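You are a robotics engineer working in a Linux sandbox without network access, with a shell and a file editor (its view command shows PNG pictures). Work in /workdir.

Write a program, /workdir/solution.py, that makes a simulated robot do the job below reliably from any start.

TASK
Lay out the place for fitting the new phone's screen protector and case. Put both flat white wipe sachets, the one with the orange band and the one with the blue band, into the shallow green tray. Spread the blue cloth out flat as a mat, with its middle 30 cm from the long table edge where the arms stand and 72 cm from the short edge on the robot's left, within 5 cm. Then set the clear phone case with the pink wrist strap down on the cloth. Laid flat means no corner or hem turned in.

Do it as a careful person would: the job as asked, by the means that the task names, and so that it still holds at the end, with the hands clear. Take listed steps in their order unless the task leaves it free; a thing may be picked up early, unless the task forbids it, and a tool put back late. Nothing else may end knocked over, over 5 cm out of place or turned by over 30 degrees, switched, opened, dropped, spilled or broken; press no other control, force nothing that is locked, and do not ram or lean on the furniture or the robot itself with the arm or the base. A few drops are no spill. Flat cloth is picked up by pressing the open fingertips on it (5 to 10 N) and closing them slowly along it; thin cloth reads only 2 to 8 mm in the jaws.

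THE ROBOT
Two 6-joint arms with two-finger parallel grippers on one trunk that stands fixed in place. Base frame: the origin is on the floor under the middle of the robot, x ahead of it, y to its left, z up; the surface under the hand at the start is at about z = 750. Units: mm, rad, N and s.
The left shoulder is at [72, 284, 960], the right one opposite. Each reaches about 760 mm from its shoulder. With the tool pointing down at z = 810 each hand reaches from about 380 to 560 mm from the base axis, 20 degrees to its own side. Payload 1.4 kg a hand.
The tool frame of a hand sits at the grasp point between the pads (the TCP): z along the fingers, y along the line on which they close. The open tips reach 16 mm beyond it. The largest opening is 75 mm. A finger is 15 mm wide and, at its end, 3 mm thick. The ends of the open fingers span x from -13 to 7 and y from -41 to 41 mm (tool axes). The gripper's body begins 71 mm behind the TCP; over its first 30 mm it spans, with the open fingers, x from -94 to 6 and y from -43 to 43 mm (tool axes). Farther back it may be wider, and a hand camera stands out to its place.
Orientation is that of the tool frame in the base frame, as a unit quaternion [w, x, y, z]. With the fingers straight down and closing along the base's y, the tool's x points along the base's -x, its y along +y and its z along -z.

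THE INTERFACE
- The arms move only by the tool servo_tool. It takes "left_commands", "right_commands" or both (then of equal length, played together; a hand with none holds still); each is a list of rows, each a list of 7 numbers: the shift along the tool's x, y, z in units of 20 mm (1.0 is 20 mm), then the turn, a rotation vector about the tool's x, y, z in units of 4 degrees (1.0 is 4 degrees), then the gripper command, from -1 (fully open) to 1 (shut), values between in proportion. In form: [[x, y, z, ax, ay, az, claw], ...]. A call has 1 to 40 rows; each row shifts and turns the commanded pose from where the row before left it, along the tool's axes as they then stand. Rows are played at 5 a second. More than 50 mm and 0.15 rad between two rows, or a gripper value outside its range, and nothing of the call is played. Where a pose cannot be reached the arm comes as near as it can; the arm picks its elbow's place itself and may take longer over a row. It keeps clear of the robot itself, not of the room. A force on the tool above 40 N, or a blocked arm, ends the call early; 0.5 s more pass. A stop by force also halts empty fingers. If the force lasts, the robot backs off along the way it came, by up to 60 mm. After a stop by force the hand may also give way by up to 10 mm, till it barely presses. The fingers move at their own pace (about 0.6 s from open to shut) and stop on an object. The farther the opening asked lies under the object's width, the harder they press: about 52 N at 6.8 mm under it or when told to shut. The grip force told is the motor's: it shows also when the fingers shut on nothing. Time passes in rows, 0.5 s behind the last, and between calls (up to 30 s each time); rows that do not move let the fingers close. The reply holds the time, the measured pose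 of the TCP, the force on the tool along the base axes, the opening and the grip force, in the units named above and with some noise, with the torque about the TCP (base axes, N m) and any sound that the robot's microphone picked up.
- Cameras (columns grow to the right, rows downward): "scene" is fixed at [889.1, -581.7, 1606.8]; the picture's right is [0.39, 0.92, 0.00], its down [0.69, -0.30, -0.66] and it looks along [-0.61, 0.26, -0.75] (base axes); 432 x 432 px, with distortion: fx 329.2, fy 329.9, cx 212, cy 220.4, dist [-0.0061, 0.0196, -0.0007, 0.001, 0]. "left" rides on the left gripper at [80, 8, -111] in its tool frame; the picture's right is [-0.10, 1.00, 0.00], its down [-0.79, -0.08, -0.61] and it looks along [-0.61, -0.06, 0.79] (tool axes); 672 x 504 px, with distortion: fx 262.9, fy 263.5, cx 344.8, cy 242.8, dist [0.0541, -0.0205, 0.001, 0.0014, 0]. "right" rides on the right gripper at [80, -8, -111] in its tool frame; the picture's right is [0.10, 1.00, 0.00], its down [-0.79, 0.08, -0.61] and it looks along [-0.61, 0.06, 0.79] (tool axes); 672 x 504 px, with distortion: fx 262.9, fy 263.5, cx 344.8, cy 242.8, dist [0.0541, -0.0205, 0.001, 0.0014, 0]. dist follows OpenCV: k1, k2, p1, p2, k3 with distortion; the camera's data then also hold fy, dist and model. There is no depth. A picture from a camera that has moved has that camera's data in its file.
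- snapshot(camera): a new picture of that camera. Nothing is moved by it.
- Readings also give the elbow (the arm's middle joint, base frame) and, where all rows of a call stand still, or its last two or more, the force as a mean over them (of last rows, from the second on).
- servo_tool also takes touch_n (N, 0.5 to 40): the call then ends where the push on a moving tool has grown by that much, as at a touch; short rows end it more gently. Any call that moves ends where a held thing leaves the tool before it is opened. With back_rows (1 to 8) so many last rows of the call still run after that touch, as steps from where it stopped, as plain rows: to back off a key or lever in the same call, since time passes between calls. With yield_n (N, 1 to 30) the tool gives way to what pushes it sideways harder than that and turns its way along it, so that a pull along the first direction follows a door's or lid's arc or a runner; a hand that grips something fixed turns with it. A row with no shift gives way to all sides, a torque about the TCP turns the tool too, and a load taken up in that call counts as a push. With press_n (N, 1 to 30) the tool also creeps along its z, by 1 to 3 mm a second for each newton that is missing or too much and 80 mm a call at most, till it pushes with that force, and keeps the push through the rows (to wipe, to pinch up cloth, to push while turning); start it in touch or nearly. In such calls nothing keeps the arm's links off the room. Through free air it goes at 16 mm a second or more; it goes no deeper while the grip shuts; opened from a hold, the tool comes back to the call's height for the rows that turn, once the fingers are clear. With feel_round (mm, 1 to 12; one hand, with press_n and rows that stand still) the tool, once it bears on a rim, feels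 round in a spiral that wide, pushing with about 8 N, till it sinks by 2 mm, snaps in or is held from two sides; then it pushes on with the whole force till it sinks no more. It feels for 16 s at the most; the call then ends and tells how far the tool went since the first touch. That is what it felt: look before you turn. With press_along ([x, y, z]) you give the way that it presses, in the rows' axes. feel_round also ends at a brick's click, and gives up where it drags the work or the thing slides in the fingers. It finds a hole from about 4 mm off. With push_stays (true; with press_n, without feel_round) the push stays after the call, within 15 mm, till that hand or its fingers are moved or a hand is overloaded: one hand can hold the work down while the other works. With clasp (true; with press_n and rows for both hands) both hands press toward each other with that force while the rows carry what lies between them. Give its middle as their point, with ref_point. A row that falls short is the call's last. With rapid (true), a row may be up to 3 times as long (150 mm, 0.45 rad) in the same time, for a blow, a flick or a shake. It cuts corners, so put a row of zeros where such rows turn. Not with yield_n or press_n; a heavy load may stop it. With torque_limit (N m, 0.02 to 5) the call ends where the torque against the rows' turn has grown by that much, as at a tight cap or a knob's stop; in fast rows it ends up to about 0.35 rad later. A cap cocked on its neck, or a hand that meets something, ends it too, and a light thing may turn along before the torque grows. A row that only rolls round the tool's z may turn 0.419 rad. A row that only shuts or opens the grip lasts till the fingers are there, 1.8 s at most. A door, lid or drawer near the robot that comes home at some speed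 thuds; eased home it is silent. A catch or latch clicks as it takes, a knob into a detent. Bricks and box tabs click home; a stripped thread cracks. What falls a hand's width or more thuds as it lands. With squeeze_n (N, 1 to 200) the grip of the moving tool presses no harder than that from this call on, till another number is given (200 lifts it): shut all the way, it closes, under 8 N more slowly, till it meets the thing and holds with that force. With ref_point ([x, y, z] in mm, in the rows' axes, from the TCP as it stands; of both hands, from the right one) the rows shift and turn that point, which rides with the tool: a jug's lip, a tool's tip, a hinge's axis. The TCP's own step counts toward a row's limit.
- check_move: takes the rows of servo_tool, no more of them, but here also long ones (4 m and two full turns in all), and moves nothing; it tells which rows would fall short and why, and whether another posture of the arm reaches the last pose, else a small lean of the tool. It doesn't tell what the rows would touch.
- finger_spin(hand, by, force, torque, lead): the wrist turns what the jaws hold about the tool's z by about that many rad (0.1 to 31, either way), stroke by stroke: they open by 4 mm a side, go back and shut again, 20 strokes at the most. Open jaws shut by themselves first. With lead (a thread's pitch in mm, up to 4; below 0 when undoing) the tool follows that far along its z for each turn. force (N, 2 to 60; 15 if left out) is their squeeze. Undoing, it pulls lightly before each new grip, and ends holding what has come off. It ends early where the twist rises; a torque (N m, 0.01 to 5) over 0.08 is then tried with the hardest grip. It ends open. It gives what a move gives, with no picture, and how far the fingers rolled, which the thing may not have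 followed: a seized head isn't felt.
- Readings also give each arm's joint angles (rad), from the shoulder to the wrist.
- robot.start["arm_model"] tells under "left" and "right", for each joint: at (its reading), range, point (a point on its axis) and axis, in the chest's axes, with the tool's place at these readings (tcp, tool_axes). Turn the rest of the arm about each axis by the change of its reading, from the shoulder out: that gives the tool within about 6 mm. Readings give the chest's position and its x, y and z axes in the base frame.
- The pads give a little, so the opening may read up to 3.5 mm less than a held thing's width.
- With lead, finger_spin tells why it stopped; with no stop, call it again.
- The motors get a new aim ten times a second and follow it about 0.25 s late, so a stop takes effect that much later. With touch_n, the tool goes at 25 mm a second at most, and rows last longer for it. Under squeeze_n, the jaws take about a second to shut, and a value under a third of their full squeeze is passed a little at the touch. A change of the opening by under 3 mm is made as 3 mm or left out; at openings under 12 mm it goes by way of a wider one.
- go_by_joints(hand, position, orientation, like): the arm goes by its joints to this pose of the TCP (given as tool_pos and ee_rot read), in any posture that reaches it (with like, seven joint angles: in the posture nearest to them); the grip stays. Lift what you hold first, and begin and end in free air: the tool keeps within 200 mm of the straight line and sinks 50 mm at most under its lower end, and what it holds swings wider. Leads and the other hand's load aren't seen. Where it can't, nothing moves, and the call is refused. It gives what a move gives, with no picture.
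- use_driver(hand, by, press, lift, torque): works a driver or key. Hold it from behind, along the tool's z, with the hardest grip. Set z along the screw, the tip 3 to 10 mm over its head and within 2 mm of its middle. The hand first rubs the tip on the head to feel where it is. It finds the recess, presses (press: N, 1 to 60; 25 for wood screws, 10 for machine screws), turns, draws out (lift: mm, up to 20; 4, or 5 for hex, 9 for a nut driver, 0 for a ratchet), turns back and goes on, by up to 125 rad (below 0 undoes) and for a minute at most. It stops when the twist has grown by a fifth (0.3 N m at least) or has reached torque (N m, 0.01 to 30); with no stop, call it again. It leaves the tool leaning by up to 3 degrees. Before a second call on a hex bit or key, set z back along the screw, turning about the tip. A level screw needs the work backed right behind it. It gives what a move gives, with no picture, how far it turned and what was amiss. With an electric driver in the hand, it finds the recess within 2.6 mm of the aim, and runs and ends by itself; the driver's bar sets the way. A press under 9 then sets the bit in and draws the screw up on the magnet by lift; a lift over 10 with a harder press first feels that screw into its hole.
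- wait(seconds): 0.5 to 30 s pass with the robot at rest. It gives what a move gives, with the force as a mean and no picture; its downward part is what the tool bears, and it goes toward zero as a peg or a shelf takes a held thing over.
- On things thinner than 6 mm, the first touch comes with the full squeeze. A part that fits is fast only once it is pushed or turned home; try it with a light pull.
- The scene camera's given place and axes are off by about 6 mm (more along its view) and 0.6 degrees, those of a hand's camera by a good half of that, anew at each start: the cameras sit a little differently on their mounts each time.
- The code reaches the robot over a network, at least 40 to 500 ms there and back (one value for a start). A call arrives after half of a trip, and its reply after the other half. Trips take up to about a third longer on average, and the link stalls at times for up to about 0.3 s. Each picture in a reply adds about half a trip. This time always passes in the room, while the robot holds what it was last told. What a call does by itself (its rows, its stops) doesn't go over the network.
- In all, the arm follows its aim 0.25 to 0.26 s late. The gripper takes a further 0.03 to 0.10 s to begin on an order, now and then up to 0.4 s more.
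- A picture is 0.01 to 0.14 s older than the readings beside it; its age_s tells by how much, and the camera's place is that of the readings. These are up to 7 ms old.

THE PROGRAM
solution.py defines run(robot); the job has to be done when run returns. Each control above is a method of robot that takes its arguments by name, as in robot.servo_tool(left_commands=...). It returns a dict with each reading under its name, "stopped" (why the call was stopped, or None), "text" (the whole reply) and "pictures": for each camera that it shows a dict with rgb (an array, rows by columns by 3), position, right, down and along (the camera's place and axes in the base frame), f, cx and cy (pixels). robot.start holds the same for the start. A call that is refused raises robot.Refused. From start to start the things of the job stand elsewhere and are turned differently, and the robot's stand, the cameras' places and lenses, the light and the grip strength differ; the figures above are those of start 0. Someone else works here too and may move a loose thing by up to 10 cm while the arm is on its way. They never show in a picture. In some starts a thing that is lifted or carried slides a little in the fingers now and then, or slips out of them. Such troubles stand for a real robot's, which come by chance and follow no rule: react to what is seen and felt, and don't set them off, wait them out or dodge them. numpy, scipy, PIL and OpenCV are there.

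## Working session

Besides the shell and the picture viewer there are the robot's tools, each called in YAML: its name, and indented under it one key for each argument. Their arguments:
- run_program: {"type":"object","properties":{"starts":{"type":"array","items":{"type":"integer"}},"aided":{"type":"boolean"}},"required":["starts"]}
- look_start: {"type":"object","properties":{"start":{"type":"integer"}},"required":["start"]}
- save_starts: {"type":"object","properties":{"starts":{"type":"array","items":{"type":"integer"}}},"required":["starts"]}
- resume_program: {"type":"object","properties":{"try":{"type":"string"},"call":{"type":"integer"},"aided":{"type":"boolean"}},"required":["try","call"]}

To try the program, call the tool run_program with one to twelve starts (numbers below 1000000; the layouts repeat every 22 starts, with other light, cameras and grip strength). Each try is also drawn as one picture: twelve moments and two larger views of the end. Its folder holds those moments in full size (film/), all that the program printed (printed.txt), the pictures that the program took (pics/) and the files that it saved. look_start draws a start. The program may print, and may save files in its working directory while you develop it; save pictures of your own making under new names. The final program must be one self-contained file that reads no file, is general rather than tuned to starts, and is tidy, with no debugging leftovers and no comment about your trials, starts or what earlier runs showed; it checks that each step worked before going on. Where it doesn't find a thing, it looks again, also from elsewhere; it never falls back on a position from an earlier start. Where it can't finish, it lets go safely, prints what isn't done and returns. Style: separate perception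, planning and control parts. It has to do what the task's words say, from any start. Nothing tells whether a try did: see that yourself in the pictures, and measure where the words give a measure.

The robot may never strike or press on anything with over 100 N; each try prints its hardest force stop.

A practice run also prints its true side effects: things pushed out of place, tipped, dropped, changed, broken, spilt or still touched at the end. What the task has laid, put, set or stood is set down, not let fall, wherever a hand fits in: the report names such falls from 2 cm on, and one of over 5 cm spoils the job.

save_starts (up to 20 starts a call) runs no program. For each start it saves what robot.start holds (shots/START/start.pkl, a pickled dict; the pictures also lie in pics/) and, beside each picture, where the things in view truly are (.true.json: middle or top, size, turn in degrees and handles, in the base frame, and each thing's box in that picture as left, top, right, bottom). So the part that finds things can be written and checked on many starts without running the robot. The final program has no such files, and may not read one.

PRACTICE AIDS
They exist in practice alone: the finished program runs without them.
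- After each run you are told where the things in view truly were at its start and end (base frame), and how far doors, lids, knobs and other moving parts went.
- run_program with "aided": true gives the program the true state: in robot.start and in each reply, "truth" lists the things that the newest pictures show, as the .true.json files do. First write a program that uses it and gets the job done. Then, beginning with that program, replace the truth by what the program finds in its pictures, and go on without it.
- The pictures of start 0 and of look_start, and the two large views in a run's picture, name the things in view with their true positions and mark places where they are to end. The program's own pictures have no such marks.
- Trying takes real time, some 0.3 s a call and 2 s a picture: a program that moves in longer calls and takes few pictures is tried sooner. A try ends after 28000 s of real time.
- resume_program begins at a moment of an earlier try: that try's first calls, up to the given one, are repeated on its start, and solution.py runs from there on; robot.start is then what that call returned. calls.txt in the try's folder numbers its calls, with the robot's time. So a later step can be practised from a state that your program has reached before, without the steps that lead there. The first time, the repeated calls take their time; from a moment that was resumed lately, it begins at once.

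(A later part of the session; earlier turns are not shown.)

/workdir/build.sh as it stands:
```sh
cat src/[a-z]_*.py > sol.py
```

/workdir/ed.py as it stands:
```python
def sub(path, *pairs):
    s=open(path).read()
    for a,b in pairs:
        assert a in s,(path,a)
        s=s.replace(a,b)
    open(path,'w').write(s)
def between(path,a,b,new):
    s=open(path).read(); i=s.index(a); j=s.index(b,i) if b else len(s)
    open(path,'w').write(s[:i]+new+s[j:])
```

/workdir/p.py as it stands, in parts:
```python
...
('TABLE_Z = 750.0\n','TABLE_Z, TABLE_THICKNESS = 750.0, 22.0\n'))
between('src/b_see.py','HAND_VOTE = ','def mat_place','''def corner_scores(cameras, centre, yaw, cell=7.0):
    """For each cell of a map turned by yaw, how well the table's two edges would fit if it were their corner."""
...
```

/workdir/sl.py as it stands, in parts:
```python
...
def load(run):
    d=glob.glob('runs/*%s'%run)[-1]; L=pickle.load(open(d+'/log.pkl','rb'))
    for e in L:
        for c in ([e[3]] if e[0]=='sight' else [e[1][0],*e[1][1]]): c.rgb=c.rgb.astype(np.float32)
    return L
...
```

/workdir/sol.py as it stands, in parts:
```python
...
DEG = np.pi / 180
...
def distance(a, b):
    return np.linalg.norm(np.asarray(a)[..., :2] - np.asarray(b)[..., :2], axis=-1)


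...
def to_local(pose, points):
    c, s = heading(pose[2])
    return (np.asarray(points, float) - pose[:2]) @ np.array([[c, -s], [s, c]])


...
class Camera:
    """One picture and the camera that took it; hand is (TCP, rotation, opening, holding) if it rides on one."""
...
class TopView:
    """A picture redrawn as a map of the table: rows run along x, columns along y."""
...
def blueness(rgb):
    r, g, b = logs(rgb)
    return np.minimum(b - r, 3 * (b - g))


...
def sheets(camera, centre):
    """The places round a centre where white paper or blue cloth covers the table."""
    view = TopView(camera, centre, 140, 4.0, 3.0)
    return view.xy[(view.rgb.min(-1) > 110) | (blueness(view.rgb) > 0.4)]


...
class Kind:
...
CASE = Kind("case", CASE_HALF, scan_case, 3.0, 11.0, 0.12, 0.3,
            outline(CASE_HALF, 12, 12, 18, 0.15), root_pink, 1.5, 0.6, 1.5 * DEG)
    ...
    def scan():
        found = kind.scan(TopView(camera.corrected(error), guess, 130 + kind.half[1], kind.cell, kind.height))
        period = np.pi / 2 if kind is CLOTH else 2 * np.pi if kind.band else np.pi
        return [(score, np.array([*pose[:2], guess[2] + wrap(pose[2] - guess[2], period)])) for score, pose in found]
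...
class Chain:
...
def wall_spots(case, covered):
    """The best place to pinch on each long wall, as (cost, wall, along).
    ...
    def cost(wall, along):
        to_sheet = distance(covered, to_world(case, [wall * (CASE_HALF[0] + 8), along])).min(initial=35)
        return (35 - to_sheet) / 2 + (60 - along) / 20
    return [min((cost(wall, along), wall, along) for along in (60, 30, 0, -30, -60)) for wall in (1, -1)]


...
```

```bash
cd /workdir && for f in runs/0{1,2,3}*/out.txt; do grep -H -E "w(3\.[0-9]|0\.0|0\.8) .*squeeze_n" -A3 $f | cut -c1-170 | sed 's/out.txt//' ; done | head -60; python - <<'E'
import glob,re,sys
sys.path.insert(0,'.')
from sol import *
# along / wall of each case grip in the logs
for f in sorted(glob.glob('runs/02[3-9]*/out.txt')+glob.glob('runs/030*/out.txt')):
    case=None; out=[]
    for l in open(f):
        m=re.search(r'see case \((-?\d+) (-?\d+) (-?\d+)\)',l)
        if m: case=np.array([float(m[1]),float(m[2]),float(m[3])*DEG])
        m=re.search(r'\((-?\d+) (-?\d+) h\S+ y\S+ p(\S+) s(\S+)\) w(\S+) .*squeeze_n',l)
        if m and float(m[5])<10 and case is not None:
            out.append('%s p%s s%s w%s'%(np.round(to_local(case,[float(m[1]),float(m[2])])).astype(int),m[3],m[4],m[5]))
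    print(f[5:-8],' | '.join(out))
E
```

```text
runs/017_start5/: 94 r  5r (641 -152 h4 y-91 p0.1 s17.8) w0.8 F[ 1 -1  2] squeeze_n=200 
runs/017_start5/- 95 r  5r (635 -153 h9 y-90 p0.6 s16.1) w1.0 F[-2  0 -1]  
runs/017_start5/- 96 r  4r (635 -154 h28 y-91 p0.5 s16.2) w1.0 F[15  3 -3]  
runs/017_start5/- 98 r 66r (222 -545 h27 y-0 p1.2 s1.0) w1.0 F[ 5 -4 -3]  
runs/018_start12/: 96 l  5r (564 339 h13 y-46 p16.1 s0.8) w0.0 F[0 0 1] squeeze_n=200 
runs/018_start12/- 97 l  4r (560 338 h18 y-46 p15.2 s-0.0) w0.0 F[-11  -1   0]  
runs/018_start12/- 98 l  2r (558 339 h23 y-46 p14.8 s-0.6) w0.0 F[ 0  0 -2]  
runs/018_start12/- 99 l  2r (560 339 h29 y-46 p14.9 s-0.4) w0.0 F[-5 -1 -2]  
runs/018_start18/:121 r  5r (257 -63 h3 y94 p-0.2 s-0.4) w0.0 F[0 1 2] squeeze_n=200 
runs/018_start18/-122 r  6r (252 -69 h19 y94 p-1.3 s0.5) w0.0 F[ 0  0 -2]  
runs/018_start18/-123 r  2r (251 -69 h28 y94 p-1.5 s0.5) w0.0 F[ 0  0 -2]  
runs/018_start18/-!!! SETBACK 123 the case was not gripped
runs/018_start5/:110 r  5r (642 -152 h4 y-91 p0.2 s18.3) w0.8 F[-1 -1  0] squeeze_n=200 
runs/018_start5/-111 r  5r (633 -153 h9 y-90 p0.9 s16.1) w1.0 F[-3 -1 -2]  
runs/018_start5/-112 r  4r (632 -153 h25 y-90 p0.9 s15.9) w1.0 F[ 2  0 -2]  
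runs/018_start5/-113 r  8r (590 -167 h125 y-90 p0.0 s18.8) w1.0 F[12  2  0]  
runs/018_start7/:141 r  5r (722 -145 h12 y-91 p-0.4 s36.4) w0.0 F[-2  0  0] squeeze_n=200 
runs/018_start7/-142 r  4r (718 -147 h13 y-91 p-0.1 s35.2) w0.0 F[-3  0 -3]  
runs/018_start7/-143 r  3r (712 -148 h19 y-91 p0.4 s33.5) w0.0 F[-1  0 -2]  
runs/018_start7/-144 r  2r (713 -148 h30 y-91 p0.5 s33.7) w0.0 F[ 6  1 -3]  
runs/027_start15/:160 r  5r (353 11 h13 y57 p0.2 s-0.3) w3.4 F[2 0 6] squeeze_n=25.0 
runs/027_start15/-161 r  5r (350 8 h16 y57 p-0.7 s0.3) w3.4 F[ 4  5 -3]  
runs/027_start15/-162 r  4r (349 7 h39 y57 p-1.2 s0.3) w3.3 F[ 0  0 -2]  
runs/027_start15/-163 r  7r (327 -19 h124 y57 p0.8 s-0.1) w3.3 F[ 2  2 -1]  
runs/028_start11/:237 l  5r (547 360 h1 y-44 p0.1 s10.2) w3.6 F[-5 -1  4] squeeze_n=25.0 
runs/028_start11/-238 l  7r (539 360 h12 y-44 p-1.5 s8.6) w3.6 F[ 0  0 -2]  
runs/028_start11/-239 l  5r (538 360 h41 y-44 p-1.5 s8.6) w3.6 F[ 0  1 -2]  
runs/028_start11/-240 l  7r (499 357 h124 y-44 p0.8 s10.5) w3.6 F[ 6  1 -2]  
runs/028_start15/:159 r  5r (358 9 h11 y58 p0.8 s-0.3) w3.5 F[1 1 7] squeeze_n=25.0 
runs/028_start15/-160 r  5r (352 3 h14 y58 p-1.0 s0.2) w3.5 F[ 4  4 -3]  
runs/028_start15/-161 r  5r (351 2 h41 y58 p-1.0 s0.3) w3.5 F[-1  2 -2]  
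runs/028_start15/-162 r  6r (332 -21 h125 y58 p0.7 s-0.2) w3.5 F[ 6  7 -1]  
runs/030_start45/:153 l  5r (545 313 h-1 y-43 p0.5 s10.4) w3.1 F[ 0 -1  5] squeeze_n=25.0 
runs/030_start45/-154 l  7r (538 315 h10 y-43 p-1.3 s8.9) w3.1 F[ 0 -1 -2]  
runs/030_start45/-155 l  5r (540 315 h44 y-43 p-1.0 s9.0) w0.0 F[-1  0  0]  stopped in row 5 (left hand): the held thing left the tool; the commanded pose is now t
runs/030_start45/-!!! SETBACK 155 the case was not gripped
024_start0 [32 56] p-0.7 s19.8 w1.5
024_start101 [32 58] p-0.3 s25.4 w1.7
024_start4 [35 59] p-0.7 s24.5 w1.7
024_start43 [36 58] p-0.2 s18.8 w1.7
024_start53 
024_start92 [33 58] p-0.3 s25.5 w1.6
025_start53 
026_start16 [32 57] p-0.5 s19.5 w1.6
026_start2 [39 64] p15.4 s10.3 w1.6 | [40 -2] p0.7 s-0.2 w1.7
026_start21 [34 59] p0.0 s18.8 w1.6
026_start3 [39 64] p16.0 s9.9 w1.7 | [40 25] p1.0 s-0.0 w1.3
026_start35 [30 59] p-0.2 s31.6 w1.4
026_start53 [37 58] p-0.6 s10.4 w1.7
027_start10 [42 61] p15.1 s9.2 w1.9 | [45 56] p0.6 s0.6 w1.5
027_start11 
027_start15 [40 62] p15.3 s10.1 w1.2 | [ 39 -63] p0.2 s-0.3 w3.4
027_start20 [41 60] p15.1 s9.9 w1.8 | [-44  54] p1.1 s9.3 w1.5
027_start27 [31 58] p-0.4 s19.6 w1.4
027_start36 
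027_start6 [42 63] p15.8 s9.9 w1.8 | [45 30] p0.0 s1.1 w1.4
027_start62 
027_start70 [35 60] p-0.6 s25.1 w2.0
027_start8 [39 64] p15.6 s9.7 w1.5 | [-40  25] p0.6 s-0.7 w1.5
028_start11 [39 64] p0.1 s10.2 w3.6 | [-40  -1] p-0.2 s-0.0 w1.4
028_start15 [39 62] p15.4 s10.0 w1.3 | [ 38 -63] p0.8 s-0.3 w3.5
028_start36 [42 63] p15.4 s9.7 w1.6 | [-40  55] p0.9 s-0.1 w1.4
028_start62 [38 66] p15.7 s10.3 w1.4 | [-39  58] p0.3 s-0.1 w1.4
029_start39 [-46  66] p29.4 s0.8 w1.1 | [39 -4] p0.7 s-0.1 w1.3
029_start43 [33 57] p-0.1 s-18.8 w1.5
030_start31 [33 58] p0.1 s-11.4 w1.6
030_start45 [39 62] p0.5 s10.4 w3.1 | [33 66] p15.8 s1.1 w1.6 | [-39  62] p0.3 s0.0 w1.6
030_start56 [36 65] p16.2 s10.7 w1.6 | [41 -2] p-0.2 s-0.2 w1.6
030_start57 [32 58] p0.0 s-31.1 w1.7
030_start68 [39 63] p15.4 s10.3 w1.6 | [38 26] p0.7 s-0.5 w1.4
030_start75 [36 58] p-0.3 s10.5 w1.7
030_start78 [36 67] p15.8 s10.7 w1.5 | [-42  24] p0.6 s-1.1 w1.5
030_start97 [39 59] p-0.3 s9.6 w1.7
```

```bash
cd /workdir && python - <<'E'
from ed import *
sub('src/b_see.py',
('''    """The places round a centre where white paper or blue cloth covers the table."""
    view = TopView(camera, centre, 140, 4.0, 3.0)
    return view.xy[(view.rgb.min(-1) > 110) | (blueness(view.rgb) > 0.4)]
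''','''    """The places round a centre where white paper or blue cloth covers the table; glints are left out."""
    view = TopView(camera, centre, 140, 4.0, 3.0)
    covered = ((view.rgb.min(-1) > 110) | (blueness(view.rgb) > 0.4)).astype(np.uint8)
    return view.xy[cv2.morphologyEx(covered, cv2.MORPH_OPEN, np.ones((3, 3))) > 0]
'''))
sub('src/d_plan.py',
('''        return (35 - to_sheet) / 2 + (60 - along) / 20
    return [min((cost(wall, along), wall, along) for along in (60, 30, 0, -30, -60)) for wall in (1, -1)]
''','''        return 0.7 * min(35 - to_sheet, 15) + (58 - along) / 20
    return [min((cost(wall, along), wall, along) for along in (58, 29, 0, -29, -58)) for wall in (1, -1)]
'''))
E
sh build.sh; cat > q.py <<'E'
from sol import *
import json,glob,pickle,os
from PIL import Image
def cam(p):
    j=json.load(open(p+'.json')); j['rgb']=np.array(Image.open(p+'.png').convert('RGB')); return Camera(j)
def old(camera, centre):
    view = TopView(camera, centre, 140, 4.0, 3.0)
    return view.xy[(view.rgb.min(-1) > 110) | (blueness(view.rgb) > 0.4)]
for d in sorted(glob.glob('shots/*'),key=lambda s:int(s.split('/')[1])):
    f=glob.glob(d+'/pics/*scene*.true.json')
    if not f: continue
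    T=json.load(open(f[0])); T=T if isinstance(T,list) else T['things']
    c=[t for t in T if t['name']=='clear phone case']
    if not c: continue
    sc=cam(f[0][:-10]); t=np.array([*c[0]['centre'][:2],c[0]['yaw']*DEG])
    case=CASE.scan(TopView(sc,t,150,3.0,11))[0][1]
    if distance(case,t)>30: continue
    case[2]=t[2]
    f=lambda W:' '.join('%4.1f@%3d'%(a,c) for a,b,c in W)
    print(d[6:].ljust(4),f(wall_spots(case,sheets(sc,case))),len(sheets(sc,case)),'| unfiltered',f(wall_spots(case,old(sc,case))))
E
python q.py | awk '{print}' | head -110
```

```text
0     0.0@ 58  0.0@ 58 642 | unfiltered  3.6@ 58  0.0@ 58
1     0.0@ 58  0.0@ 58 830 | unfiltered  3.2@ 58  0.0@ 58
2     0.0@ 58  0.0@ 58 722 | unfiltered  5.6@ 58  0.0@ 58
3     0.0@ 58  0.0@ 58 796 | unfiltered  5.6@ 58  0.0@ 58
4     0.0@ 58  0.0@ 58 803 | unfiltered  3.6@ 58  0.0@ 58
5     0.0@ 58  0.0@ 58 682 | unfiltered  5.9@ 58  0.0@ 58
6     0.5@ 58  0.0@ 58 795 | unfiltered  5.6@ 58  0.0@ 58
7     0.0@ 58  0.0@ 58 806 | unfiltered  3.6@ 58  0.0@ 58
8     0.0@ 58  0.0@ 58 737 | unfiltered  2.9@ 58  0.0@ 58
9     0.0@ 58  0.0@ 58 759 | unfiltered  5.9@ 58  0.0@ 58
10    0.0@ 58  0.0@ 58 785 | unfiltered  3.2@ 58  0.0@ 58
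11    0.0@ 58  0.0@ 58 733 | unfiltered  5.6@ 58  0.0@ 58
12    0.0@ 58  0.0@ 58 779 | unfiltered  3.2@ 58  0.0@ 58
13    0.0@ 58  0.0@ 58 664 | unfiltered  2.0@ 58  0.0@ 58
14    0.5@ 58  0.0@ 58 819 | unfiltered  5.6@ 58  0.0@ 58
15    0.0@ 58  0.0@ 58 762 | unfiltered  2.9@ 58  0.0@ 58
16    0.0@ 58  0.0@ 58 679 | unfiltered  3.6@ 58  0.0@ 58
17    0.0@ 58  0.0@ 58 754 | unfiltered  3.2@ 58  0.0@ 58
18    0.0@ 58  0.0@ 58 782 | unfiltered  6.0@ 58  7.4@  0
19    0.0@ 58  0.0@ 58 711 | unfiltered  5.6@ 58  0.0@ 58
20    0.5@ 58  0.0@ 58 761 | unfiltered  6.0@ 58  0.0@ 58
21    0.0@ 58  0.0@ 58 760 | unfiltered  3.6@ 58  0.0@ 58
22    0.0@ 58  0.0@ 58 670 | unfiltered  3.6@ 58  0.0@ 58
23    0.5@ 58  0.0@ 58 861 | unfiltered  8.3@ 58  0.0@ 58
24    0.0@ 58  0.0@ 58 750 | unfiltered  5.6@ 58  0.0@ 58
25    0.0@ 58  0.0@ 58 828 | unfiltered  3.2@ 58  0.0@ 58
26    0.0@ 58  0.0@ 58 816 | unfiltered  5.9@ 58  0.0@ 58
27    0.0@ 58  0.0@ 58 612 | unfiltered  3.6@ 58  0.0@ 58
28    0.0@ 58  0.0@ 58 780 | unfiltered  5.6@ 58  0.0@ 58
29    0.0@ 58  0.0@ 58 860 | unfiltered  5.9@ 58  0.0@ 58
30    0.0@ 58  0.0@ 58 724 | unfiltered  5.6@ 58  0.0@ 58
31    0.0@ 58  0.0@ 58 725 | unfiltered  5.9@ 58  0.0@ 58
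32    0.0@ 58  0.0@ 58 583 | unfiltered  2.9@ 58  0.0@ 58
33    0.0@ 58  0.0@ 58 1033 | unfiltered  8.4@ 58  0.0@ 58
34    0.0@ 58  0.0@ 58 749 | unfiltered  5.6@ 58  0.0@ 58
35    0.0@ 58  0.0@ 58 676 | unfiltered  3.6@ 58  0.0@ 58
36    0.0@ 58  0.0@ 58 713 | unfiltered  5.6@ 58  0.0@ 58
37    0.0@ 58  0.0@ 58 856 | unfiltered  3.2@ 58  0.0@ 58
38    0.0@ 58  0.0@ 58 722 | unfiltered  3.6@ 58  0.0@ 58
39    0.0@ 58  0.0@ 58 751 | unfiltered  2.9@ 58  0.0@ 58
40    0.0@ 58  0.0@ 58 728 | unfiltered  5.6@ 58  0.0@ 58
41   10.5@ 58  0.0@ 58 1319 | unfiltered 10.5@ 58  0.0@ 58
42    0.1@ 58  0.0@ 58 802 | unfiltered  8.3@ 58  0.0@ 58
43    0.0@ 58  0.0@ 58 776 | unfiltered  4.2@ 58  0.0@ 58
44    0.0@ 58  0.0@ 58 635 | unfiltered  3.6@ 58  0.0@ 58
45    0.0@ 58  0.0@ 58 735 | unfiltered  5.6@ 58  0.0@ 58
46    0.0@ 58  0.0@ 58 788 | unfiltered  3.2@ 58  0.0@ 58
47    0.5@ 58  0.0@ 58 830 | unfiltered  6.0@ 58  0.0@ 58
48    0.0@ 58  0.0@ 58 733 | unfiltered  3.6@ 58  0.0@ 58
49    0.0@ 58  0.0@ 58 847 | unfiltered  5.9@ 58  0.0@ 58
50    0.0@ 58  0.0@ 58 839 | unfiltered  6.0@ 58  0.0@ 58
51    0.0@ 58  0.0@ 58 790 | unfiltered  5.9@ 58  0.0@ 58
52    0.0@ 58  0.0@ 58 749 | unfiltered  4.8@ 58  0.0@ 58
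53    0.0@ 58  0.0@ 58 828 | unfiltered  5.9@ 58  2.5@ 58
54    0.5@ 58  0.0@ 58 773 | unfiltered  6.0@ 58  0.0@ 58
55    0.0@ 58  0.0@ 58 743 | unfiltered  2.9@ 58  0.0@ 58
56    0.0@ 58  0.0@ 58 752 | unfiltered  5.6@ 58  0.0@ 58
57    0.0@ 58  0.0@ 58 671 | unfiltered  3.6@ 58  0.0@ 58
58    0.0@ 58  0.0@ 58 810 | unfiltered  5.6@ 58  0.0@ 58
59    0.0@ 58  0.0@ 58 753 | unfiltered  3.2@ 58  0.0@ 58
60    0.0@ 58  0.0@ 58 652 | unfiltered  3.6@ 58  0.0@ 58
61    0.0@ 58  0.0@ 58 796 | unfiltered  2.9@ 58  0.0@ 58
62    0.0@ 58  0.0@ 58 825 | unfiltered  6.0@ 58  0.0@ 58
63    0.5@ 58  0.0@ 58 806 | unfiltered  6.0@ 58  0.0@ 58
64    0.0@ 58  0.0@ 58 782 | unfiltered  6.5@ 58  0.0@ 58
65    0.0@ 58  0.0@ 58 815 | unfiltered  5.9@ 58  0.0@ 58
66    0.0@ 58  0.0@ 58 674 | unfiltered  2.0@ 58  0.0@ 58
67    0.0@ 58  0.0@ 58 1071 | unfiltered 10.5@ 58  0.0@ 58
68    0.0@ 58  0.0@ 58 849 | unfiltered  6.0@ 58  0.0@ 58
69    0.0@ 58  0.0@ 58 795 | unfiltered  3.2@ 58  0.0@ 58
70    0.0@ 58  0.0@ 58 731 | unfiltered  3.6@ 58  0.0@ 58
71    0.0@ 58  0.0@ 58 611 | unfiltered  3.6@ 58  0.0@ 58
72    0.0@ 58  0.0@ 58 686 | unfiltered  2.9@ 58  0.0@ 58
73    0.0@ 58  0.0@ 58 1182 | unfiltered  3.6@ 58  0.0@ 58
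74    0.5@ 58  0.0@ 58 884 | unfiltered  6.0@ 58  2.0@ 29
75    0.0@ 58  0.0@ 58 783 | unfiltered  3.6@ 58  0.0@ 58
76    0.0@ 58  0.0@ 58 753 | unfiltered  2.9@ 58  0.0@ 58
77    0.0@ 58  0.0@ 58 915 | unfiltered  2.9@ 58  0.0@ 58
78    0.0@ 58  0.0@ 58 763 | unfiltered  6.0@ 58  0.0@ 58
79    0.0@ 58  0.0@ 58 773 | unfiltered  3.6@ 58  0.0@ 58
80    0.0@ 58  0.0@ 58 799 | unfiltered  6.0@ 58  0.0@ 58
81    0.0@ 58  0.0@ 58 746 | unfiltered  3.2@ 58  0.0@ 58
82    0.0@ 58  0.0@ 58 797 | unfiltered  5.9@ 58  0.0@ 58
83    0.0@ 58  0.0@ 58 799 | unfiltered  3.2@ 58  0.0@ 58
84    0.0@ 58  0.0@ 58 817 | unfiltered  5.6@ 58  0.0@ 58
85    0.0@ 58  0.0@ 58 753 | unfiltered  5.6@ 58  0.0@ 58
86    0.0@ 58  0.0@ 58 636 | unfiltered  6.5@ 58  0.0@ 58
87    0.0@ 58  0.0@ 58 781 | unfiltered  4.2@ 58  0.0@ 58
88    0.0@ 58  0.0@ 58 697 | unfiltered  2.0@ 58  0.0@ 58
89    0.0@ 58  0.0@ 58 739 | unfiltered  5.6@ 58  0.0@ 58
90    0.0@ 58  0.0@ 58 742 | unfiltered  5.6@ 58  0.0@ 58
91    0.0@ 58  0.0@ 58 777 | unfiltered  5.6@ 58  0.0@ 58
92    0.0@ 58  0.0@ 58 784 | unfiltered  3.6@ 58  0.0@ 58
93    0.0@ 58  0.0@ 58 793 | unfiltered  5.9@ 58  0.0@ 58
94    0.0@ 58  0.0@ 58 854 | unfiltered  3.2@ 58  0.0@ 58
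95    0.0@ 58  0.0@ 58 803 | unfiltered  4.2@ 58  0.0@ 58
96    0.0@ 58  0.0@ 58 916 | unfiltered 10.5@ 58  0.0@ 58
97    0.0@ 58  0.0@ 58 651 | unfiltered  3.6@ 58  0.0@ 58
98    0.0@ 58  0.0@ 58 736 | unfiltered  2.9@ 58  0.0@ 58
99    0.0@ 58  0.0@ 58 774 | unfiltered  6.0@ 58  0.0@ 58
100   0.0@ 58  0.0@ 58 808 | unfiltered  6.0@ 58  0.0@ 58
101   0.0@ 58  0.0@ 58 525 | unfiltered  3.6@ 58  0.0@ 58
```

```bash
cd /workdir && cp sol.py solution.py && python -c "import solution"
```

```text
(no output)
```

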